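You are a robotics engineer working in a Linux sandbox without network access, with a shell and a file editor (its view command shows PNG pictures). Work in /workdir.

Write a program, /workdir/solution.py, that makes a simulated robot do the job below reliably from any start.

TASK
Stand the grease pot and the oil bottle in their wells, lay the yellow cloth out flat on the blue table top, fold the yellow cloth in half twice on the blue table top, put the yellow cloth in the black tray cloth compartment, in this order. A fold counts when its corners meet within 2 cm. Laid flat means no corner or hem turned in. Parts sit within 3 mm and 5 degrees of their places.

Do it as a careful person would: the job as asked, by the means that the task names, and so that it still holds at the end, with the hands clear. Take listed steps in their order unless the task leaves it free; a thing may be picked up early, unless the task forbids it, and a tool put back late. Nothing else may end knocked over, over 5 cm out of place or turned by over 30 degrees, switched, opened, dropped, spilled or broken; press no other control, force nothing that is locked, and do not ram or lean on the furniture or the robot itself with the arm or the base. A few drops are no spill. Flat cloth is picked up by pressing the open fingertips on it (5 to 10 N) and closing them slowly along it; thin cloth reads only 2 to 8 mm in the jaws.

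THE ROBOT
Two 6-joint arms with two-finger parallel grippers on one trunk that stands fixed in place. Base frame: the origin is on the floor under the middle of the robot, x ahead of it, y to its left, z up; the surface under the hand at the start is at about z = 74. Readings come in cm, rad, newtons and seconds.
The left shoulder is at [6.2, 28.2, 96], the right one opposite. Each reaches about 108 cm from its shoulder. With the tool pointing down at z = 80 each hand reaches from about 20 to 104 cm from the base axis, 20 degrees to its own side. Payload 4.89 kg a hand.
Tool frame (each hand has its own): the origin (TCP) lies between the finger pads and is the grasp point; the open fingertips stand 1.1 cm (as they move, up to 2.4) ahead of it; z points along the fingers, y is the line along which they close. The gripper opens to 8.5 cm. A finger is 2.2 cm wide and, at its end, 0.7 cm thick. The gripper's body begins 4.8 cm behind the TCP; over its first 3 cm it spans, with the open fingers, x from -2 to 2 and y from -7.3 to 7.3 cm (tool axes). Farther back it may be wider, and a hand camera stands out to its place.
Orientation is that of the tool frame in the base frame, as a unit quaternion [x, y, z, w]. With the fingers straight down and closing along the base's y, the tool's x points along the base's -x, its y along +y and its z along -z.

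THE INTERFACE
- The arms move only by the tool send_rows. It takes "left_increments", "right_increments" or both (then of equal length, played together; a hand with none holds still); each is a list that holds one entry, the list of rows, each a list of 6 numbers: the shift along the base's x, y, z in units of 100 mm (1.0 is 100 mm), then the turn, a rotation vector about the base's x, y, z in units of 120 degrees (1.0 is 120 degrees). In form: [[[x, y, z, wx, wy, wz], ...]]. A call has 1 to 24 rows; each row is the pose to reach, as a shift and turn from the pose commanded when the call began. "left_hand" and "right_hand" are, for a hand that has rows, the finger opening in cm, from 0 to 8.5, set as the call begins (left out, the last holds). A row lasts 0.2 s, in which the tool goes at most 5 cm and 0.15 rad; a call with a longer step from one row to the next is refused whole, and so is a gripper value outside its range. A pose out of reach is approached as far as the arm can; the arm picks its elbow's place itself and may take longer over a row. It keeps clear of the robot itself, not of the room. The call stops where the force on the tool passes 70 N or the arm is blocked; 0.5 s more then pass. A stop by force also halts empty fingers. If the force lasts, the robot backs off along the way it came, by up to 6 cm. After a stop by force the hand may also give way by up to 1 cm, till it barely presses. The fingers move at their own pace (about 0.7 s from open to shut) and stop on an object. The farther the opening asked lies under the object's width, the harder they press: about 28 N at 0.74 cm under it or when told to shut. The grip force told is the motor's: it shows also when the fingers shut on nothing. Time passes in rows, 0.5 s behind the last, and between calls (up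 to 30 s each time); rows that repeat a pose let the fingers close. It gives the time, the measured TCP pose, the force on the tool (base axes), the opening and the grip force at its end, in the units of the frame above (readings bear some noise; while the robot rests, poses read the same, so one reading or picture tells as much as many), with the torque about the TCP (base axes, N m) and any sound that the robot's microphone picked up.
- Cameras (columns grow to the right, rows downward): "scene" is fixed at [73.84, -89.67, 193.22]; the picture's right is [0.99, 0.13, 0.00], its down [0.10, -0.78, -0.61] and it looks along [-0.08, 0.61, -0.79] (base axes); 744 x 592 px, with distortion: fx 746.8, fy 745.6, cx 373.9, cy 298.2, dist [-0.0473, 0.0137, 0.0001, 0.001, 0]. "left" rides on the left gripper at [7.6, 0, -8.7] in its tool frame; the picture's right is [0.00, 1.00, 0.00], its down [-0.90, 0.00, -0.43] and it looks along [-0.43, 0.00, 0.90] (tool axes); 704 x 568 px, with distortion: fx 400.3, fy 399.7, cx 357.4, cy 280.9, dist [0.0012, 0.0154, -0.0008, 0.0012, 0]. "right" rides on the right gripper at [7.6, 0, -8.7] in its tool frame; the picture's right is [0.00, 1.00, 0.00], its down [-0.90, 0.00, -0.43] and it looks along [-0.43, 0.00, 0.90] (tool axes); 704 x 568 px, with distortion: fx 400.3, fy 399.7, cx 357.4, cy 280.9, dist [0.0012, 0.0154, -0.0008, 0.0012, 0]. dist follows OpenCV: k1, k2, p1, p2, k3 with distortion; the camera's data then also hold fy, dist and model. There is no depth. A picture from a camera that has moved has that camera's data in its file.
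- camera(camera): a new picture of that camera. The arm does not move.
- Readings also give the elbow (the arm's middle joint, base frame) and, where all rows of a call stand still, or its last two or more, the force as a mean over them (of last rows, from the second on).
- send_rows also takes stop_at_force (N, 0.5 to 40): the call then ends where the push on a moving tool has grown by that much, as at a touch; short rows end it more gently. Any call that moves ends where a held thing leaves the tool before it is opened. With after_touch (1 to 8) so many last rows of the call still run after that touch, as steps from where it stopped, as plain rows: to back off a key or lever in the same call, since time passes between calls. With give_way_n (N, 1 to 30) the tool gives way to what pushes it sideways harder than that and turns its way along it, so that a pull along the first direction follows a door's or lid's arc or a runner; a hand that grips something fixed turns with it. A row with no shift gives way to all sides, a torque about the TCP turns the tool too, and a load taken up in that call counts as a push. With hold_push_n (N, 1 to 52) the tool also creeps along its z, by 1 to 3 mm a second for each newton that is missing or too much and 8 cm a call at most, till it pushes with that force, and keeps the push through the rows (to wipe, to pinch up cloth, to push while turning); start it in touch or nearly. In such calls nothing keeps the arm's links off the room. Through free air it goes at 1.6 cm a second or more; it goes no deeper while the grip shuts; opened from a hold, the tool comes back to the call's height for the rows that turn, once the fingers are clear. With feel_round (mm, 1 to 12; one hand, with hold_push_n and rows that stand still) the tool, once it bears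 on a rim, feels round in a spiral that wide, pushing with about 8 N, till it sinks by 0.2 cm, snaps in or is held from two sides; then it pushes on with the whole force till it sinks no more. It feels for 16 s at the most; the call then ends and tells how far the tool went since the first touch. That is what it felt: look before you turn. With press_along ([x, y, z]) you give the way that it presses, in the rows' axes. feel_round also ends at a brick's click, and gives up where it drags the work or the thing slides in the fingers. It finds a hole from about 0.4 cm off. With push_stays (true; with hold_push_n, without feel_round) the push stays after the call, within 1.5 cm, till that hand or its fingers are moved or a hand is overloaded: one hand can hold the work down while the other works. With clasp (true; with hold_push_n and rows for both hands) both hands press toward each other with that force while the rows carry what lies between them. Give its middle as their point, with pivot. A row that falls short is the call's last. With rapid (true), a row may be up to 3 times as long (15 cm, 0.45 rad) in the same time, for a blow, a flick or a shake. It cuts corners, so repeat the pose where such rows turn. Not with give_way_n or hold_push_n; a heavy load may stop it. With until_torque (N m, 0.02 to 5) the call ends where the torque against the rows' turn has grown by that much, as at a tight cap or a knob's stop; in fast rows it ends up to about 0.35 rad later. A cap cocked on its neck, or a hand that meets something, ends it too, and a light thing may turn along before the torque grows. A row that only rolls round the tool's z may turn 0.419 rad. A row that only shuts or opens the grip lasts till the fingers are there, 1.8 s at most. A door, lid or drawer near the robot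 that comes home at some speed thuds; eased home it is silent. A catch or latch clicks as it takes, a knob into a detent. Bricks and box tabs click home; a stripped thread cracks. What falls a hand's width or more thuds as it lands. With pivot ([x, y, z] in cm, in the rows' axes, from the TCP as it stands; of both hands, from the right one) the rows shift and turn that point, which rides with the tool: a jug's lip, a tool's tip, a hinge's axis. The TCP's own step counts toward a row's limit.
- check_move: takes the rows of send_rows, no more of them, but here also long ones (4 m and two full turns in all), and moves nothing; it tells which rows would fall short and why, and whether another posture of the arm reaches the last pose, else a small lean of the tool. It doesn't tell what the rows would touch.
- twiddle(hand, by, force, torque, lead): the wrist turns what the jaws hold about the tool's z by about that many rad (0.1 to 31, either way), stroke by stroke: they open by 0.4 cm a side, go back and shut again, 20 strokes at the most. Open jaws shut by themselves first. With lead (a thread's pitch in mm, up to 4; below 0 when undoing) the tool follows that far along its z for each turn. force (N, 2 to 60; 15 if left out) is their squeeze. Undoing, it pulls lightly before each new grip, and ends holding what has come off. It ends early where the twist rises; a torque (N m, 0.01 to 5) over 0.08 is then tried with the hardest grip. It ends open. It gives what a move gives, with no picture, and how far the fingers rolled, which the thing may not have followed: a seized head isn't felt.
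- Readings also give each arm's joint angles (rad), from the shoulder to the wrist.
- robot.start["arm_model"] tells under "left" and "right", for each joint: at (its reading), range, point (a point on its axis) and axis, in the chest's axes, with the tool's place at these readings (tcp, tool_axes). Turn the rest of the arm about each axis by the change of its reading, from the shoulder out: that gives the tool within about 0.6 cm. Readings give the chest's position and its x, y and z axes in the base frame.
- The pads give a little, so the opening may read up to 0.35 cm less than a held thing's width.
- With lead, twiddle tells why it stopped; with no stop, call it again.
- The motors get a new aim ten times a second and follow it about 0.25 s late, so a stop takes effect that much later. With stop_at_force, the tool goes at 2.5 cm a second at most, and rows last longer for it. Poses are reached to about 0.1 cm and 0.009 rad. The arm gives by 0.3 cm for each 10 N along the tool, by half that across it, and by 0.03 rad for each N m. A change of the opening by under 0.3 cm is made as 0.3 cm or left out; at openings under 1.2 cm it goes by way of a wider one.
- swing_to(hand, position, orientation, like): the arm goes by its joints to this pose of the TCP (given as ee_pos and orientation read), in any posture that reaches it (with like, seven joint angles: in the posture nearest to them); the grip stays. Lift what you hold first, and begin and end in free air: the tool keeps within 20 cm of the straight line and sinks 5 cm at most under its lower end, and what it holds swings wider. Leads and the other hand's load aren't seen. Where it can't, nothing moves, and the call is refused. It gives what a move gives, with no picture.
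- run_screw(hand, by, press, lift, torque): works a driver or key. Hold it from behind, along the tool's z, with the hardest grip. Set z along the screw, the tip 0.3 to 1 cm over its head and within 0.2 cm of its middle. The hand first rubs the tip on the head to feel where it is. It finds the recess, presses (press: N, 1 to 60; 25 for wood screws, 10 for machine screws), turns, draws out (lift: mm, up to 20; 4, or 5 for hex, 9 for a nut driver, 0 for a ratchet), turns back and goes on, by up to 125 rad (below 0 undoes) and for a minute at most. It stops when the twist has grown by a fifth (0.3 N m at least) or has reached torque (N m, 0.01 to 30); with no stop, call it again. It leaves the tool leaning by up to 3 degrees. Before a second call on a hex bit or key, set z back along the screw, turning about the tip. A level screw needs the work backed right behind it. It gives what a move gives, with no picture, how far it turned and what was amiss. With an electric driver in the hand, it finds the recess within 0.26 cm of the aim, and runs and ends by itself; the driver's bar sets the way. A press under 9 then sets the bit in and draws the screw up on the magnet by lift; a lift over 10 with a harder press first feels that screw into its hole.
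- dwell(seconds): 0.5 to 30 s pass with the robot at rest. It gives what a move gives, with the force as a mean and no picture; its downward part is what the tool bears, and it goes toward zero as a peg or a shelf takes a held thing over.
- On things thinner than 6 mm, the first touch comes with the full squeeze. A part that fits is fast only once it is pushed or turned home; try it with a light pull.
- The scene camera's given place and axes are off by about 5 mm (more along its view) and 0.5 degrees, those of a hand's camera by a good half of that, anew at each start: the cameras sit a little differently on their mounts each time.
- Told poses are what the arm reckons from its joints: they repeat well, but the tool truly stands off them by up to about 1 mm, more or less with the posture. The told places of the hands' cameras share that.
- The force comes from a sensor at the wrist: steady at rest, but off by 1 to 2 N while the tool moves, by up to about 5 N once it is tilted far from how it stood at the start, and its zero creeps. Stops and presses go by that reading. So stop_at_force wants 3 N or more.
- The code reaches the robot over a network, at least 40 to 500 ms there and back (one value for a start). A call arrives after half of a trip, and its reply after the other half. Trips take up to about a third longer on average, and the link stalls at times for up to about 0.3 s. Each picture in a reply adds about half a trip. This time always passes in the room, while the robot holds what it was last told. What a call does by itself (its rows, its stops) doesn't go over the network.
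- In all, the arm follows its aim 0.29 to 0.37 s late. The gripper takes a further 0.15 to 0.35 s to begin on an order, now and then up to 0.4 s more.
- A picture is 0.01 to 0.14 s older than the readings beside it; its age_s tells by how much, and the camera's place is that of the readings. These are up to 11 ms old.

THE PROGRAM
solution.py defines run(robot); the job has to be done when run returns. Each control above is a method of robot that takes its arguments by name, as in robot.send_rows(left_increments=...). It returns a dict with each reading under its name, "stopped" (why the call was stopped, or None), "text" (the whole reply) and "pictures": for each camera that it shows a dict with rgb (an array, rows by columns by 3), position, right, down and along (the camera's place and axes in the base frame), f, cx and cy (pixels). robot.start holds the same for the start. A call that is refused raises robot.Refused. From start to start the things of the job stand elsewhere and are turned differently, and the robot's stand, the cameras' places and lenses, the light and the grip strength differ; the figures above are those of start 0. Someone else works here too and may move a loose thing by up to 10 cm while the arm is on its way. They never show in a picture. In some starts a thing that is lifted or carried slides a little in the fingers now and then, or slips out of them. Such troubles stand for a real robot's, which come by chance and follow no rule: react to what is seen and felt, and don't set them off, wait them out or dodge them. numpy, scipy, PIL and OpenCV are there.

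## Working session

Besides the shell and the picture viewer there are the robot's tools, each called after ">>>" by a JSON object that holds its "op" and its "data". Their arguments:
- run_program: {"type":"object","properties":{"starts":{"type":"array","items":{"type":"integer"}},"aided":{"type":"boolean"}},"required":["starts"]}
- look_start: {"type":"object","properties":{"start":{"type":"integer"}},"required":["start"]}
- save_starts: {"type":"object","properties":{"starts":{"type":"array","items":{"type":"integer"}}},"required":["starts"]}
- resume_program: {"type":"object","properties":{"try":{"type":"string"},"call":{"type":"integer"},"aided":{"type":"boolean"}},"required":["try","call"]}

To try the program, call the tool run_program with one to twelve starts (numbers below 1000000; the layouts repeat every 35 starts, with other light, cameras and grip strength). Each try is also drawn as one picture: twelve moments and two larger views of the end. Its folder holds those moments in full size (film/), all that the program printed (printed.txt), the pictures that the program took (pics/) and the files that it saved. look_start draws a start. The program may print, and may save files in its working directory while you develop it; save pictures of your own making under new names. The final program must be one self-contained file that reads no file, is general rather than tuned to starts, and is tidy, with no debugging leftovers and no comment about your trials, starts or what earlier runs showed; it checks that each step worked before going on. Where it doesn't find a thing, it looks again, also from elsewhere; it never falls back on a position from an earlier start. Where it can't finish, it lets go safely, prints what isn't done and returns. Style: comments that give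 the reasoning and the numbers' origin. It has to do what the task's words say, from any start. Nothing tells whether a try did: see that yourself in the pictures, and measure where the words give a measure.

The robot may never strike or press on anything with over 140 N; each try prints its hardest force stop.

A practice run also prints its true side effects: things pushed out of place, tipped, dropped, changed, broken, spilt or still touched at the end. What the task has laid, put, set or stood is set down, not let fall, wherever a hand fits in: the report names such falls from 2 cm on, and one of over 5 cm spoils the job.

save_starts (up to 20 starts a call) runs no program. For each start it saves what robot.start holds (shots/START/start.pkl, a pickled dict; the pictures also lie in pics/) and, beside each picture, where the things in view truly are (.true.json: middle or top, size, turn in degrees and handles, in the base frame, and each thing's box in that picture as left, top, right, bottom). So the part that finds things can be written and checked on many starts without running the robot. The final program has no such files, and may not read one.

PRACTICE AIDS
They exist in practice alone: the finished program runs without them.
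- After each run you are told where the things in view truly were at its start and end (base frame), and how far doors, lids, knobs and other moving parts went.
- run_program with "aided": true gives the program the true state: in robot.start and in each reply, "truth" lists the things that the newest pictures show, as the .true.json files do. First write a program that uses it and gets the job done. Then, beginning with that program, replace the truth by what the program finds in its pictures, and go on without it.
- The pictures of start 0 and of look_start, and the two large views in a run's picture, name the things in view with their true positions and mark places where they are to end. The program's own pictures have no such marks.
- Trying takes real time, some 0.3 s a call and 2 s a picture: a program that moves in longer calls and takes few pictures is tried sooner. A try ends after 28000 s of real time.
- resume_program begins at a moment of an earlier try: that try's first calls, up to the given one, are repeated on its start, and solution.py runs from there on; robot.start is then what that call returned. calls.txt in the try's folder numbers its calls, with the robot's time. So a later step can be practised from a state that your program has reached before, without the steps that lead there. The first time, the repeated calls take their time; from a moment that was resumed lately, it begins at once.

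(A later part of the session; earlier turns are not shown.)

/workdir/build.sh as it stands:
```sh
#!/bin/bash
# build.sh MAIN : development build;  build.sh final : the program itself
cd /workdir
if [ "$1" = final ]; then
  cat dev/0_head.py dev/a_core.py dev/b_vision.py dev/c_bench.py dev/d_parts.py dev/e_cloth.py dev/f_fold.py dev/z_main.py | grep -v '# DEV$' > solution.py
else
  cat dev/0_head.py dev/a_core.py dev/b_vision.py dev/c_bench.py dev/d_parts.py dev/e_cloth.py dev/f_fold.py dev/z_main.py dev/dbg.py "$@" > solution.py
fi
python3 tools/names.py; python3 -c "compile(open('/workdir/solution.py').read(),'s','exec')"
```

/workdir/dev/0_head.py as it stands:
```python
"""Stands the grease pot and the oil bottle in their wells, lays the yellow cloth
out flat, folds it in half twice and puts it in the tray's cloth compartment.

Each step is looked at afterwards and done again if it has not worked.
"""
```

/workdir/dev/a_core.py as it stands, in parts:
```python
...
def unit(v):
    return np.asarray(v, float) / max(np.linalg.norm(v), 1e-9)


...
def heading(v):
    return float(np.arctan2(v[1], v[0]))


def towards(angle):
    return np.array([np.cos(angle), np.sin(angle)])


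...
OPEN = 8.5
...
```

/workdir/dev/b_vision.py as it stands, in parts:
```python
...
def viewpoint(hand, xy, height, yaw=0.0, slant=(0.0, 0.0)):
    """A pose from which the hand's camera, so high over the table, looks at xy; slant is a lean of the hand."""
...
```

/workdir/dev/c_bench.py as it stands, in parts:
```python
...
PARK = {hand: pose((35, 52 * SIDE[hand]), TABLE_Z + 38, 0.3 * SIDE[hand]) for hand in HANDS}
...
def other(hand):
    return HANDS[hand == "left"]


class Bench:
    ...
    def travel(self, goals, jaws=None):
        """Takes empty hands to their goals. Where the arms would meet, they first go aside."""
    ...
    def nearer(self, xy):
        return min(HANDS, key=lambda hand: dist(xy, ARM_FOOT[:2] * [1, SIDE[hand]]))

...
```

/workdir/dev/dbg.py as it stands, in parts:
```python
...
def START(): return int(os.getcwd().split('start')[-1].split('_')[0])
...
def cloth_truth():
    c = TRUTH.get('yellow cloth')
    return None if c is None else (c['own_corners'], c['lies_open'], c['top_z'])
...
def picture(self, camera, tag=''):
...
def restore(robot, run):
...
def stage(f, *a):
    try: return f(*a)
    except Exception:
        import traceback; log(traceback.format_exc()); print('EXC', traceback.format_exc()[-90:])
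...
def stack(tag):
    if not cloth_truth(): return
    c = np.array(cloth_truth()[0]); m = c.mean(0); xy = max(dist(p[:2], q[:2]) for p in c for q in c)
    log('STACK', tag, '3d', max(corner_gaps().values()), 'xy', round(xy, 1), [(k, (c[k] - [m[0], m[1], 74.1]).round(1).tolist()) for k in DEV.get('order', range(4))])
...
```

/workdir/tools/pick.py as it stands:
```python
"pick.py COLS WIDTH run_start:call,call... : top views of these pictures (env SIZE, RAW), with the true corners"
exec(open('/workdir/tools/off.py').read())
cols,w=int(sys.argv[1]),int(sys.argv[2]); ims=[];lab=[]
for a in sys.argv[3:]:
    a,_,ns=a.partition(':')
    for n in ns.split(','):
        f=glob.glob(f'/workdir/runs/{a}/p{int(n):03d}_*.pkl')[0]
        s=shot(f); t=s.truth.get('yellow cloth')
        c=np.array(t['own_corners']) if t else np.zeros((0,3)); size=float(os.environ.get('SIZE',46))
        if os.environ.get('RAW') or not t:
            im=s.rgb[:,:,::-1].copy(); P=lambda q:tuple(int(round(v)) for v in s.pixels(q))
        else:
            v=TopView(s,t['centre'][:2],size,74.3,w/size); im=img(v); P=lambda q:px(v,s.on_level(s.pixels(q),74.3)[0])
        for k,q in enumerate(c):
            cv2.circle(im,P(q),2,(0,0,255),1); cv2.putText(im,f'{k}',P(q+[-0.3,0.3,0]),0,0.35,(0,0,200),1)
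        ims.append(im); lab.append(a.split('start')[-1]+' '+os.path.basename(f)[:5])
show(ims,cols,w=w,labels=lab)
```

```bash
cd /workdir; for r in 014 015 016 017 018 021 022 023; do echo "== $r"; for d in runs/${r}_*; do grep -hE '^(FOLD1|STACK fold2)' $d/log.txt | cut -c1-70 | sed 's/\[(.*//' | paste -sd' '; done | head -12; done | cut -c1-130; grep -n -A32 "^def fold2" dev/x_common.py dev/x_more.py dev/x_new.py | cut -c1-240 | head -60
```

```text
== 014
FOLD1 top-bottom ([[0.0, 0.6, 0.4], [-0.1, 1.1, 0.0]], [np.float64(0.4 STACK fold2 3d 1.7 xy 1.7 [[-0.5, 0.6, 0.0], [0.3, 0.0, 0.2
FOLD1 top-bottom ([[-0.3, 0.6, 0.6], [-0.2, 1.0, 0.0]], [np.float64(0. STACK fold2 3d 2.2 xy 2.2 [[-0.6, 0.7, 0.0], [0.3, 0.3, 0.2
FOLD1 top-bottom ([[-0.3, 0.8, 0.7], [-0.2, 1.0, 0.0]], [np.float64(0. STACK fold2 3d 2.3 xy 2.3 [[-0.8, 0.8, 0.1], [-0.1, 0.3, 0.
FOLD1 top-bottom ([[-0.1, 0.7, 0.4], [-0.1, 1.1, 0.1]], [np.float64(0. STACK fold2 3d 3.0 xy 3.0 [[-0.5, 1.1, 0.1], [0.1, 0.6, 0.2
FOLD1 top-bottom ([[-0.2, 0.7, 0.3], [-0.1, 1.0, 0.0]], [np.float64(0. STACK fold2 3d 3.1 xy 3.1 [[-1.1, 1.2, 0.1], [-0.4, 0.9, 0.
FOLD1 top-bottom ([[-0.1, 0.6, 0.5], [-0.1, 0.9, 0.0]], [np.float64(0. STACK fold2 3d 2.7 xy 2.7 [[-0.5, 0.9, 0.1], [0.1, 0.6, 0.2
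FOLD1 top-bottom ([[-0.1, 0.5, 0.5], [0.3, 1.4, 0.2]], [np.float64(0.5 STACK fold2 3d 4.3 xy 4.3 [[-1.9, 1.5, 0.5], [1.6, -0.5, 0.
FOLD1 top-bottom ([[-0.3, 0.6, 0.5], [-0.1, 0.8, 0.0]], [np.float64(0. STACK fold2 3d 2.4 xy 2.4 [[-0.6, 0.8, 0.0], [0.3, 0.4, 0.2
FOLD1 top-bottom ([[-0.1, 1.2, 0.5], [-0.2, 1.7, 0.0]], [np.float64(0. STACK fold2 3d 2.5 xy 2.5 [[-1.0, 1.0, 0.0], [-0.1, 0.6, 0.
FOLD1 top-bottom ([[0.2, 1.1, 0.3], [-0.2, 1.3, 0.1]], [np.float64(0.3 STACK fold2 3d 3.6 xy 3.6 [[-0.8, 1.8, 0.1], [0.3, 0.4, 0.1
FOLD1 top-bottom ([[0.0, 0.7, 0.3], [-0.1, 1.1, 0.1]], [np.float64(0.3 STACK fold2 3d 3.6 xy 3.6 [[-1.0, 1.3, 0.1], [-0.3, 0.7, 0.
FOLD1 top-bottom ([[-0.1, 0.7, 0.5], [0.0, 0.9, 0.2]], [np.float64(0.5 STACK fold2 3d 3.3 xy 3.3 [[-0.8, 1.2, 0.0], [0.1, 0.8, 0.2
== 015
FOLD1 0 -0.2 [[0.0, 0.4, 0.4], [0.3, 0.8, 0.2]] STACK fold2 3d 3.8 xy 3.8 [[-1.3, 1.0, 0.0], [1.5, -1.6, 0.2], [0.1, -
FOLD1 0 0 [[-0.1, 0.7, 0.4], [0.1, 1.1, 0.2]] STACK fold2 3d 15.4 xy 15.4 [[-1.4, -1.7, 0.8], [5.0, 7.5, 0.0], [-1.1
FOLD1 0.015 0 [[-0.2, 0.7, 0.5], [-0.1, 1.0, 0.0]] STACK fold2 3d 2.6 xy 2.6 [[-0.4, 0.1, 0.1], [0.4, -0.6, 0.2], [0.0, -
FOLD1 0 0.2 [[0.6, 5.8, 0.2], [-2.8, 3.2, 0.0]] STACK fold2 3d 17.9 xy 17.9 [[-2.7, -1.1, 0.4], [7.7, 7.3, 0.0], [-1.1
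FOLD1 0 -0.2 [[-1.4, 1.9, 0.4], [-0.2, 0.9, 0.0]] STACK fold2 3d 4.2 xy 4.1 [[-1.3, 1.7, 0.0], [1.2, -1.5, 0.9], [-0.1, 
FOLD1 0 0 [[-0.1, 0.6, 0.4], [-0.1, 0.7, 0.0]] STACK fold2 3d 15.2 xy 15.2 [[-1.4, -1.1, 0.5], [3.6, 7.8, 0.0], [0.8,
FOLD1 0.015 0 [[0.3, 1.4, 0.2], [-0.4, 1.6, 0.0]] STACK fold2 3d 15.2 xy 15.2 [[-1.2, -1.1, 0.0], [3.5, 7.3, 0.0], [0.9,
FOLD1 0 0.2 [[-0.2, 3.2, 0.3], [-0.2, 1.5, 0.0]] STACK fold2 3d 16.8 xy 16.8 [[-2.5, -1.2, 0.4], [5.0, 8.5, 0.0], [0.2,
FOLD1 0 -0.2 [[-2.2, -0.9, 0.1], [-0.2, 0.2, 0.1]] STACK fold2 3d 6.9 xy 6.8 [[-2.2, 2.3, 0.0], [-0.7, -0.3, 0.1], [-0.8,
FOLD1 0.015 0 [[-0.1, 0.6, 0.4], [0.0, 1.0, 0.2]] STACK fold2 3d 15.6 xy 15.6 [[-1.8, -0.9, 0.5], [4.1, 8.0, 0.0], [0.5,
FOLD1 0 0.2 [[-1.2, 2.5, 0.0], [-0.5, 1.2, 0.0]] STACK fold2 3d 4.5 xy 4.5 [[-1.3, 1.9, 0.0], [1.1, 0.5, 0.1], [0.5, -2
FOLD1 0 0 [[-0.1, 0.7, 0.4], [0.0, 1.1, 0.2]] STACK fold2 3d 17.3 xy 17.3 [[-1.2, -1.2, 1.2], [6.4, 7.8, 0.0], [-1.9
== 016
FOLD1 [[-0.1, 1.8, 0.2], [-1.3, 1.7, 0.0]] STACK fold2 3d 2.5 xy 2.5 [[0.5, 0.0, 0.0], [-0.3, 0.8, 0.4], [0.2, -1
FOLD1 [[-0.3, 0.6, 0.4], [-0.1, 0.9, 0.1]] STACK fold2 3d 1.9 xy 1.9 [[-0.6, 0.4, 0.0], [0.4, -0.4, 0.2], [0.0, -
FOLD1 [[0.0, 1.0, 0.8], [-0.1, 1.1, 0.1]] STACK fold2 3d 2.3 xy 2.3 [[-0.4, 0.8, 0.0], [0.2, 0.3, 0.1], [0.3, -1
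FOLD1 [[-0.1, 0.8, 0.5], [-0.2, 1.2, 0.0]] STACK fold2 3d 2.1 xy 2.0 [[-0.5, 0.3, 0.0], [-0.0, 0.1, 0.2], [0.2, -
FOLD1 [[-0.2, 0.6, 0.4], [0.3, 1.0, 0.2]] STACK fold2 3d 1.9 xy 1.9 [[-0.3, 0.6, 0.0], [0.7, -0.3, 0.1], [-0.4, 
FOLD1 [[-0.2, 0.8, 0.8], [-0.2, 1.0, 0.0]] STACK fold2 3d 2.4 xy 2.4 [[-0.3, 0.2, 0.0], [0.4, -0.1, 0.2], [0.2, -
FOLD1 [[-0.1, 0.7, 0.4], [0.0, 1.1, 0.2]] STACK fold2 3d 2.8 xy 2.8 [[-0.5, 1.1, 0.0], [0.3, 0.3, 0.2], [0.1, -1
FOLD1 [[-0.1, 0.8, 0.4], [0.0, 1.1, 0.2]] STACK fold2 3d 2.1 xy 2.1 [[-0.6, 0.6, 0.0], [0.3, -0.4, 0.1], [0.1, -
FOLD1 [[-0.1, 0.6, 0.5], [0.0, 0.9, 0.1]] STACK fold2 3d 2.0 xy 2.0 [[-0.3, 1.0, 0.0], [0.4, 0.3, 0.2], [-0.1, -
FOLD1 [[-0.1, 0.7, 0.4], [-0.2, 1.0, 0.0]] STACK fold2 3d 1.8 xy 1.7 [[-0.7, 0.3, 0.1], [-0.0, -0.2, 0.2], [0.2, 
FOLD1 [[-0.1, 0.9, 0.4], [0.4, 1.5, 0.2]] STACK fold2 3d 2.5 xy 2.5 [[-0.6, 0.3, 0.0], [0.2, -0.4, 0.1], [-0.3, 
FOLD1 [[-0.2, 0.6, 0.4], [0.0, 1.1, 0.2]] STACK fold2 3d 2.4 xy 2.4 [[-0.6, 1.1, 0.0], [0.6, -0.4, 0.0], [-0.1, 
== 017
FOLD1 [np.int64(2), np.int64(3)] [np.int64(1), np.int64(0)] [[0.1, -1. STACK fold2 3d 2.5 xy 2.5 [[0.5, -0.9, 0.0], [-0.2, -0.5, 0
FOLD1 [np.int64(2), np.int64(3)] [np.int64(1), np.int64(0)] [[0.0, -1. STACK fold2 3d 2.5 xy 2.0 [[0.5, 1.2, 0.0], [0.4, -0.8, 0.0
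FOLD1 [np.int64(2), np.int64(3)] [np.int64(1), np.int64(0)] [[-0.1, -1 STACK fold2 3d 3.8 xy 3.8 [[0.8, -1.5, 0.0], [0.1, -0.8, 0.
FOLD1 [np.int64(2), np.int64(3)] [np.int64(1), np.int64(0)] [[0.0, -1. STACK fold2 3d 3.5 xy 3.5 [[0.1, 1.8, 0.0], [-1.1, -1.5, 0.
FOLD1 [np.int64(2), np.int64(3)] [np.int64(1), np.int64(0)] [[-0.4, -0 STACK fold2 3d 3.6 xy 3.6 [[0.6, -1.6, 0.0], [-0.2, -0.2, 0
FOLD1 [np.int64(2), np.int64(3)] [np.int64(1), np.int64(0)] [[-0.1, -1 STACK fold2 3d 6.1 xy 6.0 [[-0.8, -0.5, 0.0], [-1.0, -3.3, 
FOLD1 [np.int64(2), np.int64(3)] [np.int64(1), np.int64(0)] [[-0.3, -1 STACK fold2 3d 5.9 xy 5.9 [[1.9, -1.9, 0.0], [-0.2, -1.2, 0
FOLD1 [np.int64(2), np.int64(3)] [np.int64(1), np.int64(0)] [[0.2, -1. STACK fold2 3d 6.0 xy 6.0 [[-0.9, 2.9, 0.0], [-1.0, -3.1, 0
FOLD1 [np.int64(2), np.int64(3)] [np.int64(1), np.int64(0)] [[-0.2, -1 STACK fold2 3d 3.9 xy 3.9 [[0.5, -1.6, 0.0], [-0.9, -1.4, 0
FOLD1 [np.int64(2), np.int64(3)] [np.int64(1), np.int64(0)] [[-0.1, -1 STACK fold2 3d 5.1 xy 5.1 [[1.0, -1.5, 0.0], [-0.0, -0.7, 0
FOLD1 [np.int64(2), np.int64(3)] [np.int64(1), np.int64(0)] [[0.1, -1. STACK fold2 3d 5.7 xy 5.7 [[-0.6, 2.5, 0.0], [-1.9, -3.0, 0
FOLD1 [np.int64(2), np.int64(3)] [np.int64(1), np.int64(0)] [[-0.3, -1 STACK fold2 3d 3.0 xy 2.4 [[-0.3, 0.7, 0.0], [-0.8, -1.1, 0
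== 018
FOLD1 [[0.0, 0.6, 0.4], [-0.1, 1.0, 0.0]] STACK fold2 3d 1.9 xy 1.9 [[-0.2, 0.9, 0.0], [0.4, 0.2, 0.2], [-0.2, -
FOLD1 [[-0.2, 0.5, 0.5], [0.1, 1.0, 0.2]] STACK fold2 3d 1.7 xy 1.6 [[-0.2, 0.5, 0.1], [0.4, -0.1, 0.1], [-0.3, 
FOLD1 [[-0.5, 0.6, 0.8], [-0.1, 1.0, 0.1]] STACK fold2 3d 1.4 xy 1.4 [[-0.0, 0.5, 0.0], [0.8, -0.1, 0.2], [-0.4, 
FOLD1 [[0.0, 0.6, 0.5], [0.0, 1.1, 0.2]] STACK fold2 3d 2.1 xy 2.1 [[-0.4, 0.8, 0.0], [0.1, -0.1, 0.1], [-0.1, 
FOLD1 [[-0.2, 0.6, 0.4], [-0.1, 0.8, 0.0]] STACK fold2 3d 1.8 xy 1.7 [[-0.4, 0.6, 0.0], [0.3, -0.1, 0.2], [-0.2, 
FOLD1 [[0.0, 0.7, 0.4], [-0.1, 1.1, 0.0]] STACK fold2 3d 1.7 xy 1.7 [[-0.1, 0.6, 0.0], [0.5, 0.0, 0.2], [-0.3, -
FOLD1 [[-0.1, 0.7, 0.4], [-0.1, 1.1, 0.0]] STACK fold2 3d 2.8 xy 2.8 [[-0.9, 1.1, 0.1], [-0.1, 0.2, 0.2], [0.3, -
FOLD1 [[-0.3, 0.8, 0.3], [-0.1, 0.9, 0.0]] STACK fold2 3d 1.8 xy 1.8 [[-0.2, 0.7, 0.0], [0.4, 0.1, 0.2], [-0.2, -
FOLD1 [[-0.2, 0.6, 0.4], [-0.1, 1.0, 0.0]] STACK fold2 3d 2.4 xy 2.4 [[-0.5, 0.9, 0.1], [0.3, 0.0, 0.3], [0.2, -1
FOLD1 [[-0.1, 0.7, 0.4], [-0.2, 1.0, 0.0]] STACK fold2 3d 2.6 xy 2.6 [[-0.8, 1.0, 0.1], [0.1, 0.3, 0.2], [0.2, -1
FOLD1 [[-0.2, 0.8, 0.6], [-0.1, 1.2, 0.1]] STACK fold2 3d 1.7 xy 1.7 [[-0.3, 0.6, 0.0], [0.7, 0.0, 0.1], [-0.4, -
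FOLD1 [[-0.2, 0.5, 0.4], [0.0, 1.1, 0.2]] STACK fold2 3d 1.7 xy 1.7 [[-0.1, 0.6, 0.0], [0.7, -0.1, 0.1], [-0.3, 
== 021
FOLD1 [[-0.1, 0.9, 0.3], [-0.1, 1.3, 0.1]] STACK fold2 3d 2.1 xy 2.1 [[-0.6, 0.8, 0.0], [0.6, -0.2, 0.2], [-0.1, 
FOLD1 [[0.0, 5.4, 0.7], [-18.7, -8.9, 1.4]] STACK fold2 3d 22.8 xy 22.7 [[4.2, 0.8, 0.0], [0.4, 3.6, 1.0], [5.3, 6
FOLD1 [[-0.1, 0.9, 0.4], [-0.1, 1.2, 0.1]] STACK fold2 3d 2.5 xy 2.5 [[-1.1, 0.9, 0.1], [0.4, -0.2, 0.2], [0.3, -
FOLD1 [[-0.2, 0.7, 0.4], [-0.1, 1.0, 0.1]] STACK fold2 3d 1.8 xy 1.7 [[-0.2, 0.3, 0.0], [0.5, -0.2, 0.2], [-0.3, 
FOLD1 [[-0.1, 0.6, 0.4], [-0.1, 1.0, 0.0]] STACK fold2 3d 2.0 xy 2.0 [[-0.3, 0.1, 0.0], [0.3, -0.4, 0.2], [-0.1, 
FOLD1 [[-0.1, 0.8, 0.7], [-0.1, 1.0, 0.1]] STACK fold2 3d 2.0 xy 2.0 [[-0.5, 0.6, 0.0], [0.4, 0.2, 0.2], [0.2, -1
FOLD1 [[-0.2, 0.6, 0.4], [-0.2, 1.1, 0.0]] STACK fold2 3d 2.3 xy 2.3 [[-0.3, 0.3, 0.0], [0.4, -0.4, 0.2], [0.1, -
FOLD1 [[-0.1, 0.6, 0.4], [0.3, 1.3, 0.2]] STACK fold2 3d 2.3 xy 2.3 [[-0.8, 0.8, 0.0], [-0.1, -0.0, 0.3], [0.2, 
FOLD1 [[-0.2, 0.7, 0.5], [-0.1, 1.1, 0.0]] STACK fold2 3d 2.0 xy 2.0 [[-0.3, 0.0, 0.0], [0.5, -0.3, 0.2], [0.1, -
FOLD1 [[-0.3, 0.7, 0.3], [0.6, 1.1, 0.2]] STACK fold2 3d 2.0 xy 2.0 [[-0.3, 0.5, 0.0], [0.7, -0.2, 0.1], [-0.6, 
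FOLD1 [[-0.1, 0.6, 0.4], [-0.1, 1.1, 0.1]] STACK fold2 3d 1.8 xy 1.8 [[-0.5, 0.3, 0.0], [0.2, -0.2, 0.2], [0.0, -
FOLD1 [[0.1, 1.2, 0.3], [-0.3, 3.3, 0.0]] STACK fold2 3d 2.4 xy 2.3 [[0.0, 0.2, 0.0], [-0.4, 0.4, 0.3], [0.1, -1
== 022
FOLD1 [[0.1, 0.7, 0.5], [0.4, 1.2, 0.2]] STACK fold2 3d 3.1 xy 3.1 [[-0.8, 1.5, 0.1], [-0.1, 0.4, 0.2], [0.0, -
FOLD1 [[-0.1, 0.5, 0.4], [0.5, 1.0, 0.2]] STACK fold2 3d 3.1 xy 3.1 [[-1.0, 1.4, 0.0], [-0.2, 0.3, 0.2], [0.3, -
FOLD1 [[-0.2, 0.4, 0.6], [-0.1, 1.0, 0.0]] STACK fold2 3d 1.8 xy 1.8 [[-0.5, 0.8, 0.1], [0.5, -0.1, 0.1], [-0.2, 
FOLD1 [[-0.1, 0.8, 0.4], [-0.1, 1.2, 0.1]] STACK fold2 3d 2.0 xy 1.9 [[-0.5, 0.4, 0.0], [0.8, 0.2, 1.0], [0.1, -1
FOLD1 [[-1.8, -0.3, 0.0], [-0.2, 0.8, 0.0]] STACK fold2 3d 3.6 xy 3.6 [[-1.4, 2.0, 0.1], [1.0, -0.7, 0.0], [-0.0, 
FOLD1 [[-0.3, 0.5, 0.5], [-0.1, 0.9, 0.0]] STACK fold2 3d 2.8 xy 2.8 [[-0.8, 1.2, 0.0], [0.2, 0.2, 0.2], [-0.1, -
FOLD1 [[-0.1, 0.8, 0.4], [0.4, 1.2, 0.2]] STACK fold2 3d 2.1 xy 2.1 [[-0.5, 0.8, 0.1], [0.2, 0.1, 0.2], [-0.7, -
FOLD1 [[-0.5, 0.3, 0.4], [0.5, 1.0, 0.2]] STACK fold2 3d 1.8 xy 1.7 [[-0.5, 0.7, 0.0], [0.9, -0.4, 0.5], [-0.1, 
FOLD1 [[-0.1, 0.5, 0.5], [-0.1, 1.1, 0.1]] STACK fold2 3d 1.9 xy 1.8 [[-0.3, 0.6, 0.1], [0.2, -0.1, 0.1], [-0.6, 
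FOLD1 [[-0.7, 4.8, 0.1], [0.6, 0.4, 0.2]] STACK fold2 3d 3.2 xy 3.1 [[-0.6, 0.3, 0.0], [0.1, -1.8, 0.0], [-0.3, 
FOLD1 [[-0.2, 0.7, 0.5], [-0.1, 0.8, 0.0]] STACK fold2 3d 1.8 xy 1.8 [[-0.3, 0.5, 0.0], [0.6, 0.0, 0.3], [-0.0, -
FOLD1 [[-0.1, 0.5, 0.4], [-0.1, 1.1, 0.1]] STACK fold2 3d 2.6 xy 2.5 [[-0.5, 1.1, 0.1], [0.2, 0.1, 0.2], [-0.0, -
== 023
FOLD1 [[0.2, 1.6, 0.2], [-1.0, 2.5, 0.0]] 45.5 STACK fold2 3d 6.9 xy 6.8 [[0.4, 1.9, 0.1], [-0.3, -0.1, 0.0], [1.1, 2
FOLD1 [[-0.3, 0.5, 0.5], [-0.2, 0.9, 0.1]] 44.9 STACK fold2 3d 2.6 xy 2.6 [[0.0, 0.2, 0.0], [1.0, -0.8, 0.2], [-0.4, -
FOLD1 [[0.0, 0.9, 0.8], [-0.1, 1.1, 0.0]] 44.9 STACK fold2 3d 1.8 xy 1.8 [[-0.6, 0.0, 0.0], [0.6, -0.6, 0.2], [0.2, -
FOLD1 [[0.0, 0.8, 0.3], [-0.1, 1.0, 0.0]] 45.0 STACK fold2 3d 2.4 xy 2.4 [[-0.4, 0.8, 0.0], [0.3, 0.2, 0.2], [0.3, -1
FOLD1 [[-0.1, 0.8, 0.3], [0.4, 1.2, 0.2]] 45.1 STACK fold2 3d 2.6 xy 2.6 [[-0.5, 0.9, 0.1], [0.1, 0.4, 0.3], [0.4, -1
FOLD1 [[0.0, 0.8, 0.4], [-0.2, 1.0, 0.0]] 44.9 STACK fold2 3d 2.2 xy 2.2 [[-0.6, 0.7, 0.0], [0.3, 0.0, 0.3], [0.3, -1
FOLD1 [[-0.2, 0.5, 0.4], [0.0, 1.4, 0.1]] 45.0 STACK fold2 3d 2.2 xy 2.2 [[-0.5, 1.1, 0.0], [0.4, 0.1, 0.1], [-0.2, -
FOLD1 [[-0.2, 0.7, 0.4], [-0.2, 1.2, 0.0]] 44.9 STACK fold2 3d 1.5 xy 1.5 [[-0.1, 0.6, 0.0], [0.0, -0.1, 0.2], [-0.1, 
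FOLD1 [[-0.1, 0.8, 0.4], [-0.1, 1.0, 0.1]] 45.0 STACK fold2 3d 1.4 xy 1.3 [[-0.2, 0.5, 0.0], [0.6, -0.2, 0.1], [-0.4, 
FOLD1 [[0.0, 0.7, 0.4], [-0.1, 1.0, 0.1]] 45.0 STACK fold2 3d 6.2 xy 6.2 [[-0.2, 2.8, 0.2], [1.0, 0.3, 0.0], [0.3, 0.
FOLD1 [[0.0, 0.7, 0.3], [-0.1, 1.1, 0.1]] 45.0 STACK fold2 3d 6.5 xy 6.5 [[-1.2, 0.3, 0.0], [2.3, 2.1, 0.0], [1.2, 0.
FOLD1 [[0.0, 1.0, 0.4], [-0.1, 1.2, 0.1]] 44.9 STACK fold2 3d 7.5 xy 7.4 [[-0.5, 2.8, 0.0], [0.3, 1.6, 0.0], [0.5, 0.
dev/x_more.py:13:def fold2(b, A, B, off=7.5, pre=4.0, shift=-0.4, push=7, lean=0.6):
dev/x_more.py-14-    d = unit(A - B); f = -left_of(d); gap = 8; c = own()[:, :2]
dev/x_more.py-15-    G = {'left': pose((A + B) / 2 + off * f + shift * d, Z, closing(d, 0))}
dev/x_more.py-16-    gather(b, G, gap, push, 1.3, shut=False, last=gap - pre)
dev/x_more.py-17-    b.move({'left': raised(b.at('left'), 1.5)}); b.set_jaws({'left': gap})
dev/x_more.py-18-    b.move({'left': raised(G['left'], -1 - short(gap))}, speed=0.5, stop_at_force=4); b.stay(['left'], 2, hold_push_n=push)
dev/x_more.py-19-    for g in np.linspace(gap, 1.5, 6)[1:]: b.stay(['left'], 2, {'left': g}, hold_push_n=push)
dev/x_more.py-20-    b.set_jaws({'left': 0}); b.picture('left', 'pinched2')
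dev/x_more.py-21-    log('PULLED IN', off, [round(float((own()[k, :2] - c[k]) @ d), 1) for k in ORDER], b.gap('left'))
dev/x_more.py-22-    E = G['left'][:2] + 4 * d; depth = (gap + pre) / 2 - 0.3
dev/x_more.py-23-    drape(b, {'left': E}, d, 15.7 - depth, lean, 1.6)
dev/x_more.py-24-    put(b, {'left': d * 1.3}, 1.8)
dev/x_more.py-25-    look(b, 'left', E - 6 * d, 'packet', z=98, multi=False); stack('fold2', ORDER); log('TOP', TRUTH['yellow cloth']['top_z'])
dev/x_more.py-26-    return d, f
dev/x_more.py-27-def scoop(b, h, inner, outer, yaw, share, floor=Z, thick=0.45, push=6, last=1.6):
dev/x_more.py-28-    "share: how much of the closing the outer finger does"
dev/x_more.py-29-    u = unit(outer - inner); gap = dist(inner, outer); tilt = lambda g: min(thick / g, 0.25)
dev/x_more.py-30-    p = pose((inner + outer) / 2 + short(gap) * tilt(gap) * -u, floor - short(gap), yaw, -tilt(gap) * u)
dev/x_more.py-31-    b.move({h: raised(p, 9)}, jaws={h: gap}); b.move({h: raised(p, 2.2)})
dev/x_more.py-32-    b.move({h: raised(p, -1)}, speed=0.5, stop_at_force=4); b.stay([h], 2, hold_push_n=push)
dev/x_more.py-33-    log('SCOOP moment', b.readings[h + '_moment'], 'z', round(b.at(h)[2] + short(gap) - floor, 2))
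dev/x_more.py-34-    for g in np.linspace(gap, last, int(np.ceil((gap - last) / 0.8)) + 1)[1:]:
dev/x_more.py-35-        now = b.at(h); goal = pose((inner + outer) / 2 + (gap - g) * (0.5 - share) * u, now[2], yaw, -tilt(g) * u)
dev/x_more.py-36-        b.send({h: [b.row(now, q) for q in between(now, goal, 2)]}, {h: g}, hold_push_n=push)
dev/x_more.py-37-    b.set_jaws({h: 0}); log('SCOOPED', b.gap(h), b.readings[h + '_grasp_force'])
dev/x_more.py-38-def touch(b, h, p, force=4, above=2.0):
dev/x_more.py-39-    b.move({h: raised(p, above)}); b.move({h: raised(p, -1)}, speed=0.5, stop_at_force=force)
dev/x_more.py-40-def wedge(b, edge, d, lean=0.85, gap=3.0, depth=4.0, pin_at=6.5, pin_gap=5.0, pics=True, lift=0.0):
dev/x_more.py-41-    "edge: middle of the nose's end, d: outwards"
dev/x_more.py-42-    P = pose(edge - pin_at * d, Z - short(pin_gap), closing(left_of(d), heading(d)), 0.3 * d)
dev/x_more.py-43-    def G(inside, z):  # lower finger's outer tip edge
dev/x_more.py-44-        r = gap / 2 + 0.7; s = short(gap)
dev/x_more.py-45-        return pose(edge - (inside + r * np.cos(lean) + s * np.sin(lean)) * d, z + r * np.sin(lean) - s * np.cos(lean), closing(d, 0), -lean * d)
--
dev/x_new.py:9:def fold2two(b, A, B, gap, pre, shift=-0.3, push=7, lean=0.6, offs=(2.5, 13.0), tilt=0.25):
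dev/x_new.py-10-    d = unit(A - B); f = -left_of(d); c = own()[:, :2]; m = (A + B) / 2 + shift * d
dev/x_new.py-11-    G = {'left': pose(m + offs[0] * f, Z + 0.2, closing(d, 0), tilt * f), 'right': pose(m + offs[1] * f, Z + 0.2, closing(d, np.pi), -tilt * f)}
dev/x_new.py-12-    b.move({'left': raised(G['left'], 12) + [-10, 0, 0, 0, 0, 0], 'right': raised(G['right'], 12) + [5, -10, 0, 0, 0, 0]})
dev/x_new.py-13-    if pre:
dev/x_new.py-14-        gather(b, G, gap, push, 1.3, shut=False, last=gap - pre)
dev/x_new.py-15-        b.move({h: raised(b.at(h), 1.5) for h in G}); b.set_jaws({h: gap for h in G})
dev/x_new.py-16-    gather(b, G, gap, push, 1.3)
dev/x_new.py-17-    b.picture('left', 'pinched2')
dev/x_new.py-18-    log('PULLED IN', gap, pre, [round(float((own()[k, :2] - c[k]) @ d), 1) for k in ORDER], b.gap('left'), b.gap('right'))
dev/x_new.py-19-    E = {h: G[h][:2] + 4 * d for h in G}; depth = (gap + pre) / 2 - 0.3
dev/x_new.py-20-    drape(b, E, d, 15.7 - depth, lean, 1.6, tag='2')
dev/x_new.py-21-    put(b, {h: d * 1.3 for h in G}, 1.8)
dev/x_new.py-22-    b.move({'left': b.at('left') + [-10, 0, 5, 0, 0, 0], 'right': b.at('right') + [3, -20, 5, 0, 0, 0]})
dev/x_new.py-23-    look(b, 'left', m + 7.5 * f - 2 * d, 'packet', z=98, multi=False); stack('fold2', ORDER); log('TOP', TRUTH['yellow cloth']['top_z'])
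dev/x_new.py-24-    return d, f
dev/x_new.py-25-def wedge(b, edge, d, lean=0.85, gap=3.0, depth=3.6, pin_at=6.0, n=12, wig=0.9):
dev/x_new.py-26-    pin_gap = 5.0; f = left_of(d)
dev/x_new.py-27-    P = pose(edge - pin_at * d, Z - short(pin_gap), closing(f, heading(d)), 0.3 * d)
dev/x_new.py-28-    def G(inside, z, aside=0.0):  # lower finger's outer tip edge
dev/x_new.py-29-        r = gap / 2 + 0.7; s = short(gap)
dev/x_new.py-30-        return pose(edge + aside * f - (inside + r * np.cos(lean) + s * np.sin(lean)) * d, z + r * np.sin(lean) - s * np.cos(lean), closing(d, 0), -lean * d)
dev/x_new.py-31-    b.move({'right': raised(P, 12), 'left': G(-4, Z + 8)}, jaws={'right': pin_gap, 'left': gap})
dev/x_new.py-32-    touch(b, 'right', P, 4, 3.0); b.stay(['right'], 2, hold_push_n=4, push_stays=True)
dev/x_new.py-33-    touch(b, 'left', G(-2, Z), 3, 1.0); z = b.at('left')[2] - G(-2, 0)[2] + 0.05
dev/x_new.py-34-    b.move({'left': G(-2, z)}); b.picture('left', 'before')
```

```bash
cd /workdir; SIZE=22 python3 tools/pick.py 6 320 055_start700:294,324,651,681 055_start701:253,292,692,723 055_start702:248,278 055_start703:282,312 055_start704:636,690 055_start705:362,394 055_start706:632,662 055_start711:239,269 055_start725:377,410 055_start733:439,489
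```

```text
(no output)
```

View /workdir/tmp/m.jpg

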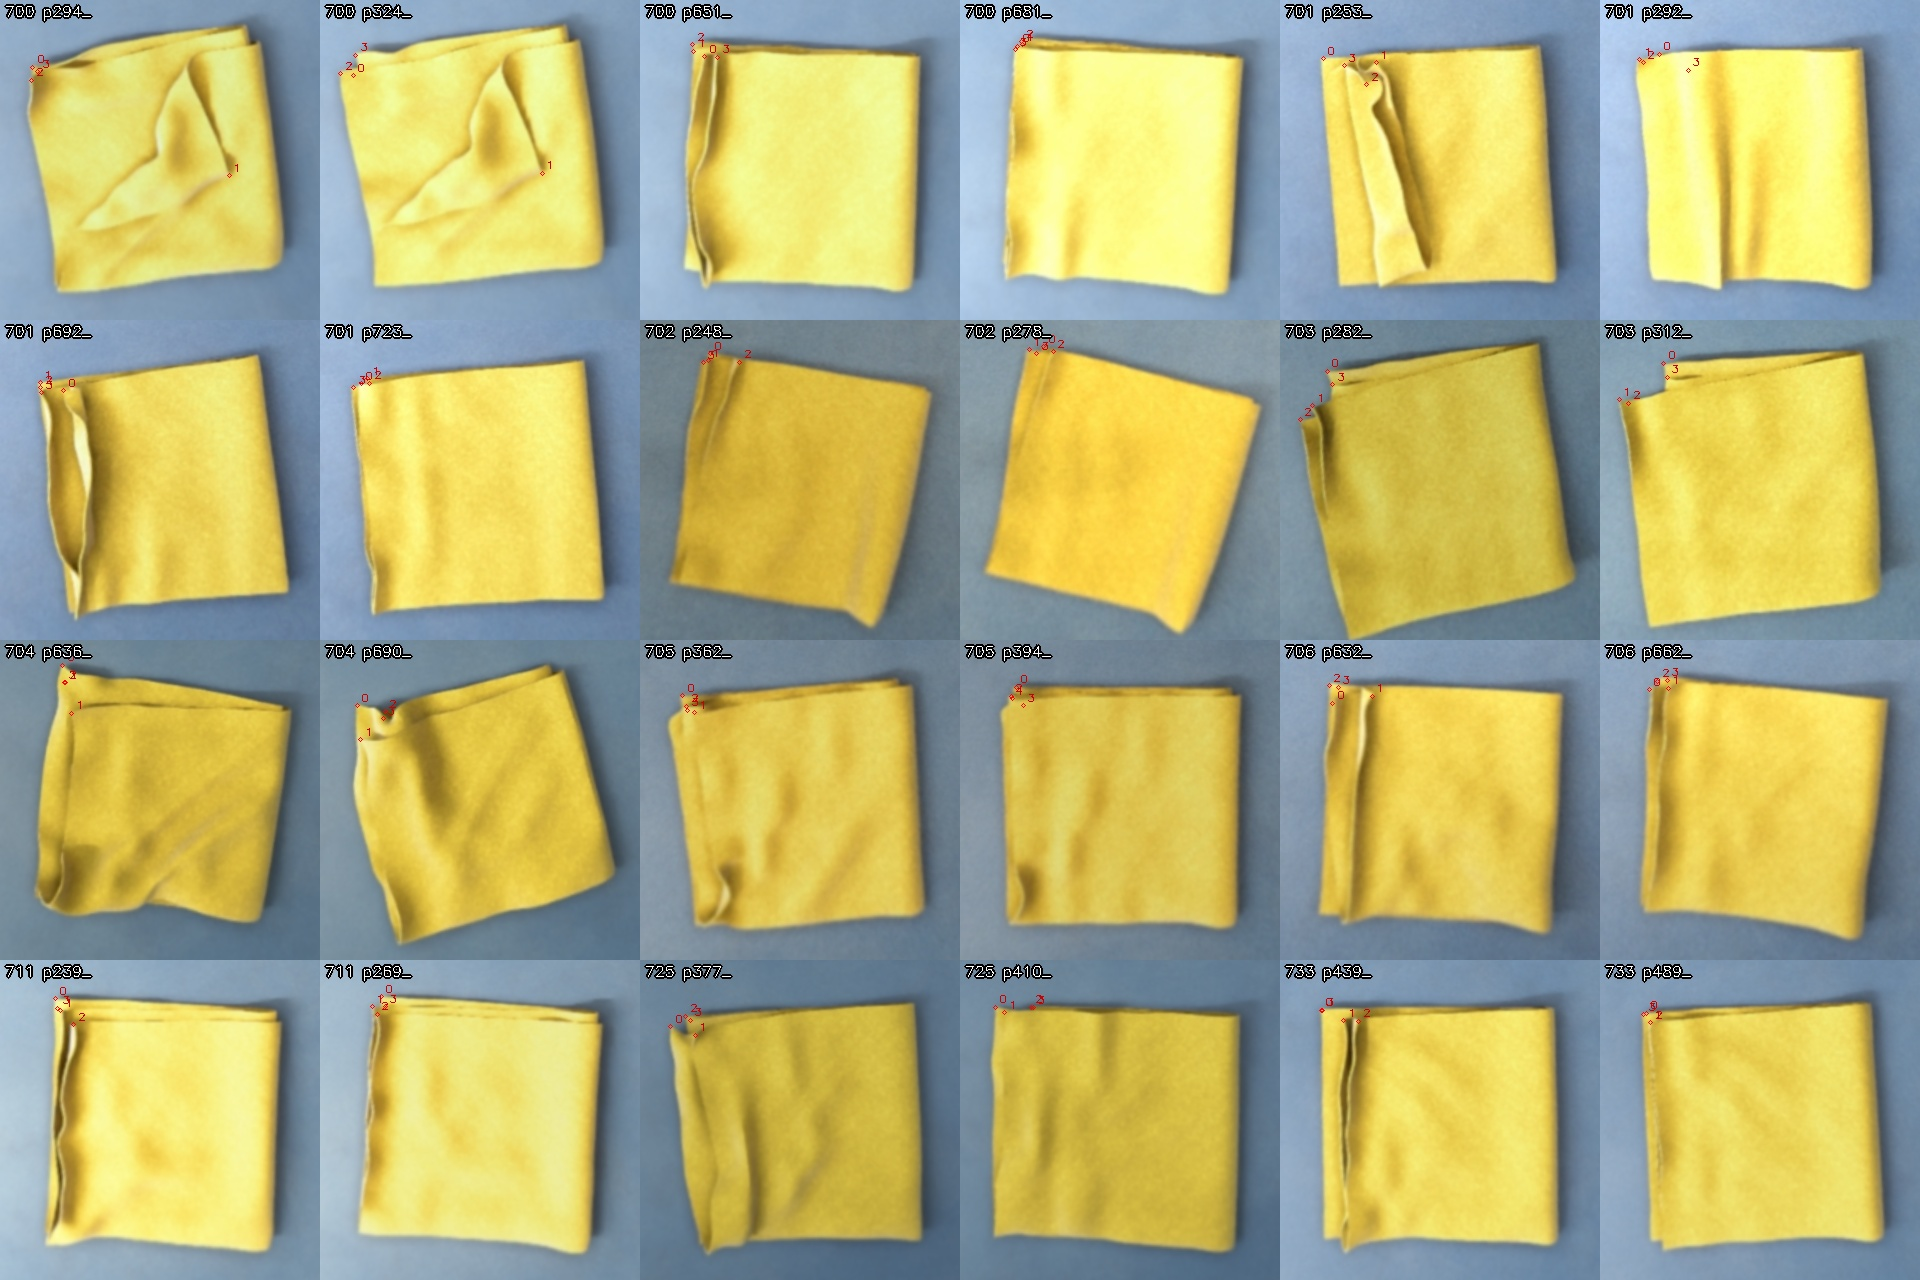

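```bash
cd /workdir; sed -n '236,241p' runs/055_start711/calls.txt | cut -c1-150; grep -E "^   #(23[5-9]|24[0-9]|25[0-4]) " runs/055_start711/log.txt | cut -c1-230; mkdir -p dev/bak055; cp dev/[a-f0z]_*.py dev/dbg.py dev/bak055/
cat > dev/r14.py <<'EOF'
def closeups(bench, corner, out, tag, views=((0, 0.0, 16), (0, 0.5, 15), (-0.8, 0.5, 15), (0.8, 0.5, 15))):
    for turn, slant, height in views:
        d = towards(heading(out) + turn); hand = bench.nearer(corner)
        bench.travel({hand: viewpoint(hand, corner - d, height, heading(-d), -slant * d), other(hand): PARK[other(hand)]}, {hand: OPEN})
        bench.body.picture(hand, tag)
def main(robot):
    run_ = {711: '055_start711', 702: '055_start702'}[START()]
    bench = restore(robot, run_); DEV['order'] = [0, 1, 2, 3]
    bench.body.picture(bench.nearer((52, -20)), 'x')
    c = np.array(cloth_truth()[0]).mean(0)[:2] if cloth_truth() else None
    if c is None:
        bench.body.picture(other(bench.nearer((52, -20))), 'x'); c = np.array(cloth_truth()[0]).mean(0)[:2]
    stack('start'); closeups(bench, c, unit([-1, -1]), 'close')
def run(robot): stage(main, robot)
EOF
./build.sh dev/r14.py
```

```text
236 396.6 s send_rows
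237 398.8 s send_rows
238 403.9 s send_rows
239 404.0 s camera
240 406.1 s send_rows
241 408.3 s send_rows
   #235 [  618] t=395.3 n=8   l [42.48, -28.19, 76.0, -0.12, 0.12, 0.48] F[-2.7, 1.2, 1.0] g0.44/35.1 | r [54.09, -30.53, 76.07, -0.12, -0.33, 0.65] F[0.4, -2.0, -3.0] g0.21/34.8 
   #236 [  623] t=396.6 n=1 {'left': 2.5, 'right': 2.5}  l [42.48, -28.18, 76.01, -0.12, 0.12, 0.48] F[-3.1, 1.3, 0.2] g2.52/0.1 | r [54.09, -30.54, 76.06, -0.12, -0.33, 0.64] F[0.5, -2.3, -3.0] g2.52/0.0 
   #237 [  627] t=398.8 n=7   l [42.08, -31.68, 82.01, -0.12, 0.19, 0.35] F[-2.3, 0.8, 0.4] g2.52/0.1 | r [53.67, -34.03, 82.03, -0.12, -0.33, 0.64] F[0.1, -2.1, -4.4] g2.52/0.1 
   #238 [  631] t=403.9 n=21 {'right': 8.5}  r [44.94, -25.0, 100.79, 0.0, 0.0, 0.0] F[1.9, -0.8, -1.2] g8.48/0.1 | l [35.04, 52.02, 112.0, 0.3, 0.01, -0.01] F[-1.3, 0.0, -0.4] g2.52/0.1 
   #239 PIC right find_cloth-find_folded ([[40.1, -31.6, 74.5], [40.8, -31.0, 75.9], [41.7, -30.1, 76.1], [40.8, -31.5, 74.1]], 0.25, 76.5)
   #240 [  635] t=406.1 n=6 {'right': 1.4}  r [41.76, -26.77, 77.11, -0.12, 0.0, 0.0] F[0.8, -0.8, -1.4] g1.35/0.0 | l [34.99, 52.01, 112.04, 0.3, -0.0, -0.0] F[-0.9, 0.4, -0.1] g2.52/0.1 
   #241 [  639] t=408.3 n=10  {'stop_at_force': 4} r [41.73, -26.68, 74.43, -0.12, 0.0, 0.0] F[0.2, -1.2, 2.4] g1.35/0.1 stopped in row 8 (right hand): the force on the tool changed by as much as was asked; the commanded pose now 
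   #242 [  642] t=409.4 n=2  {'hold_push_n': 4} r [41.72, -26.68, 74.43, -0.12, 0.0, 0.0] F[0.7, -1.1, 2.3] g1.35/0.1 
   #243 [  647] t=410.8 n=3 {'right': np.float64(2.275)} {'hold_push_n': 4} r [41.69, -27.16, 74.38, -0.13, 0.0, -0.01] F[-0.2, 0.1, 4.2] g2.24/0.0 
   #244 [  652] t=412.1 n=3 {'right': np.float64(3.1500000000000004)} {'hold_push_n': 4} r [41.61, -27.54, 74.35, -0.12, -0.0, -0.0] F[1.5, 0.8, 2.8] g3.17/0.2 
   #245 [  657] t=413.4 n=3 {'right': np.float64(4.025)} {'hold_push_n': 4} r [41.6, -28.02, 74.27, -0.12, -0.0, -0.0] F[1.6, -0.2, 2.4] g4.08/0.2 
   #246 [  662] t=414.8 n=3 {'right': np.float64(4.9)} {'hold_push_n': 4} r [41.53, -28.43, 74.19, -0.12, -0.0, -0.0] F[0.4, -0.2, 0.6] g4.97/0.0 
   #247 [  665] t=415.7 n=1   r [41.53, -28.45, 74.58, -0.12, -0.0, -0.0] F[1.2, -0.5, -0.9] g4.97/0.1 
   #248 [  669] t=417.2 n=1 {'right': 3.6}  r [41.36, -29.07, 74.58, -0.11, -0.0, -0.0] F[0.7, 0.1, -0.7] g3.64/0.1 
   #249 [  672] t=418.5 n=5  {'stop_at_force': 4} r [41.39, -29.12, 74.34, -0.11, -0.0, 0.0] F[0.4, -0.5, 0.8] g3.69/0.3 stopped in row 3 (right hand): the force on the tool changed by as much as was asked; the commanded pose now 
   #250 [  675] t=419.6 n=2  {'hold_push_n': 6} r [41.37, -29.09, 74.26, -0.12, 0.0, 0.0] F[-0.4, -0.8, 4.6] g3.69/0.2 
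   #251 [  679] t=420.9 n=3 {'right': 2.4000000000000004} {'hold_push_n': 6} r [41.47, -28.62, 74.37, -0.12, 0.0, -0.0] F[0.6, -3.6, 5.7] g2.39/0.1 
   #252 [  683] t=422.2 n=3 {'right': 3.6} {'hold_push_n': 6} r [41.43, -29.15, 74.28, -0.12, 0.0, -0.0] F[1.6, -0.7, 3.4] g3.56/0.0 
   #253 [  686] t=423.6 n=3   r [41.41, -29.15, 79.15, -0.12, 0.0, -0.0] F[1.2, -1.1, -0.9] g3.59/0.0 
   #254 [  687] t=425.7 n=7 {'right': 1.4}  r [55.71, -27.26, 76.98, -0.12, -0.0, 0.0] F[1.6, -1.0, -0.5] g1.4/0.0 | l [35.0, 52.01, 112.04, 0.3, -0.0, -0.0] F[-0.3, 0.9, 0.7] g2.52/0.1 
undefined []
unused ['_picture']
```

>>> {"op": "resume_program", "data": {"try": "055_start711", "call": 239, "aided": true}}

```text
start 711: the program ran to its end; ended at 414 s after 8 calls; force stops 0; side effects: none; picture: runs/056_start711/film.png
truly, at the start (base frame, cm): grease pot middle [67.3, 18.1, 76.7], turned 108.0 degrees; oil bottle middle [72.5, 3.3, 78.2], turned 86.0 degrees; yellow cloth middle [48.1, -2.5, 76.3], its own corners [[56.7, -6.7, 74.3], [48.3, -1.7, 74.1], [49.0, 3.0, 75.7], [45.9, -14.2, 74.1]], 24% lying open; blue table top top [59.8, -6.3, 74.0], turned 90.0 degrees; black tray middle [43.8, 17.2, 75.5], turned -90.0 degrees; red tape gun middle [45.2, 49.4, 76.9], turned 10.0 degrees
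truly, at the end (base frame, cm): grease pot middle [32.7, 19.1, 77.1], turned 110.0 degrees; oil bottle middle [32.7, 13.3, 78.6], turned 82.0 degrees; yellow cloth middle [48.5, -24.4, 74.5], its own corners [[40.1, -31.6, 74.5], [40.8, -31.0, 75.9], [41.7, -30.1, 76.1], [40.8, -31.5, 74.1]], 25% lying open; blue table top top [59.8, -6.3, 74.0], turned 90.0 degrees; black tray cloth compartment top [47.0, 17.2, 74.4], turned 90.0 degrees; copper choke middle [54.5, -53.5, 75.8], turned -90.0 degrees; copper choke middle [61.5, -53.5, 75.8], turned -90.0 degrees; brush clip middle [54.5, -59.7, 75.5], turned -90.0 degrees; motor brush middle [61.5, -59.7, 75.7], turned -90.0 degrees; thumb nut middle [69.0, -53.5, 76.3], turned -90.0 degrees; red tape gun middle [45.2, 49.4, 76.9], turned 10.0 degrees; motor parts board middle [62.0, -63.0, 75.3], turned -90.0 degrees; thumb nut middle [69.0, -59.5, 76.3], turned -90.0 degrees; brown carton right bottom flap middle [33.3, 70.0, 74.5], turned to -0.0 degrees (shut 90.0, open 0.0); brown carton right wall middle [41.8, 70.0, 74.5], turned to 2.0 degrees (shut 90.0, open 0.0); brown carton back bottom flap middle [32.9, 73.0, 75.1], turned to 0.0 degrees (shut 90.0, open 0.0)
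truly, parts that move: brown carton back bottom flap turns from 90 (shut) to 0 (open) degrees: 0 at the start, 0 to 0 on the way, 0 at the end; brown carton right bottom flap turns from 90 (shut) to 0 (open) degrees: -0 at the start, -0 to -0 on the way, -0 at the end; brown carton right wall turns from 90 (shut) to 0 (open) degrees: 2 at the start, 2 to 2 on the way, 2 at the end
EXC  Trouble("an arm is held up on its way")
<run_path>.Trouble: an arm is held up on its way
```

>>> {"op": "resume_program", "data": {"try": "055_start702", "call": 248, "aided": true}}

```text
start 702: the program ran to its end; ended at 502 s after 6 calls; force stops 0; side effects: none; picture: runs/057_start702/film.png
truly, at the start (base frame, cm): grease pot middle [66.8, 8.3, 76.7], turned 87.0 degrees; oil bottle middle [67.5, 16.1, 78.2], turned 106.0 degrees; yellow cloth middle [50.1, -7.8, 75.9], its own corners [[59.5, -8.3, 74.1], [49.8, -6.9, 74.1], [48.3, 2.7, 75.3], [47.6, -21.0, 74.1]], 27% lying open; blue table top top [54.8, -1.3, 74.0], turned 90.0 degrees; black tray cloth compartment top [42.0, 22.2, 74.4], turned 90.0 degrees; black tray middle [38.8, 22.2, 75.5], turned -90.0 degrees; thumb nut middle [64.0, -48.5, 76.3], turned -90.0 degrees; copper choke middle [56.5, -48.5, 75.8], turned -90.0 degrees
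truly, at the end (base frame, cm): grease pot middle [27.7, 24.0, 77.1], turned 83.0 degrees; oil bottle middle [27.7, 18.2, 78.6], turned 102.0 degrees; yellow cloth middle [46.6, -18.3, 74.5], its own corners [[37.9, -24.5, 74.2], [38.3, -24.4, 75.9], [38.4, -22.3, 76.0], [38.5, -25.0, 74.1]], 25% lying open; blue table top top [54.8, -1.3, 74.0], turned 90.0 degrees; black tray cloth compartment top [42.1, 22.2, 74.4], turned 90.0 degrees; copper choke middle [49.5, -48.5, 75.8], turned -90.0 degrees; copper choke middle [56.5, -48.5, 75.8], turned -90.0 degrees; brush clip middle [49.5, -54.7, 75.5], turned -90.0 degrees; thumb nut middle [64.0, -48.5, 76.3], turned -90.0 degrees; motor brush middle [56.5, -54.7, 75.7], turned -90.0 degrees; red tape gun middle [40.2, 54.4, 76.9], turned 10.0 degrees; motor bearing middle [49.5, -61.0, 75.3], turned -90.0 degrees; motor parts board middle [57.0, -58.0, 75.3], turned -90.0 degrees; thumb nut middle [64.0, -54.5, 76.3], turned -90.0 degrees; motor brush middle [56.5, -60.5, 75.7], turned -90.0 degrees
EXC  Trouble("an arm is held up on its way")
<run_path>.Trouble: an arm is held up on its way
```

```bash
ls -d /workdir/runs/05[6-9]*
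```

```text
/workdir/runs/056_start711
/workdir/runs/057_start702
```

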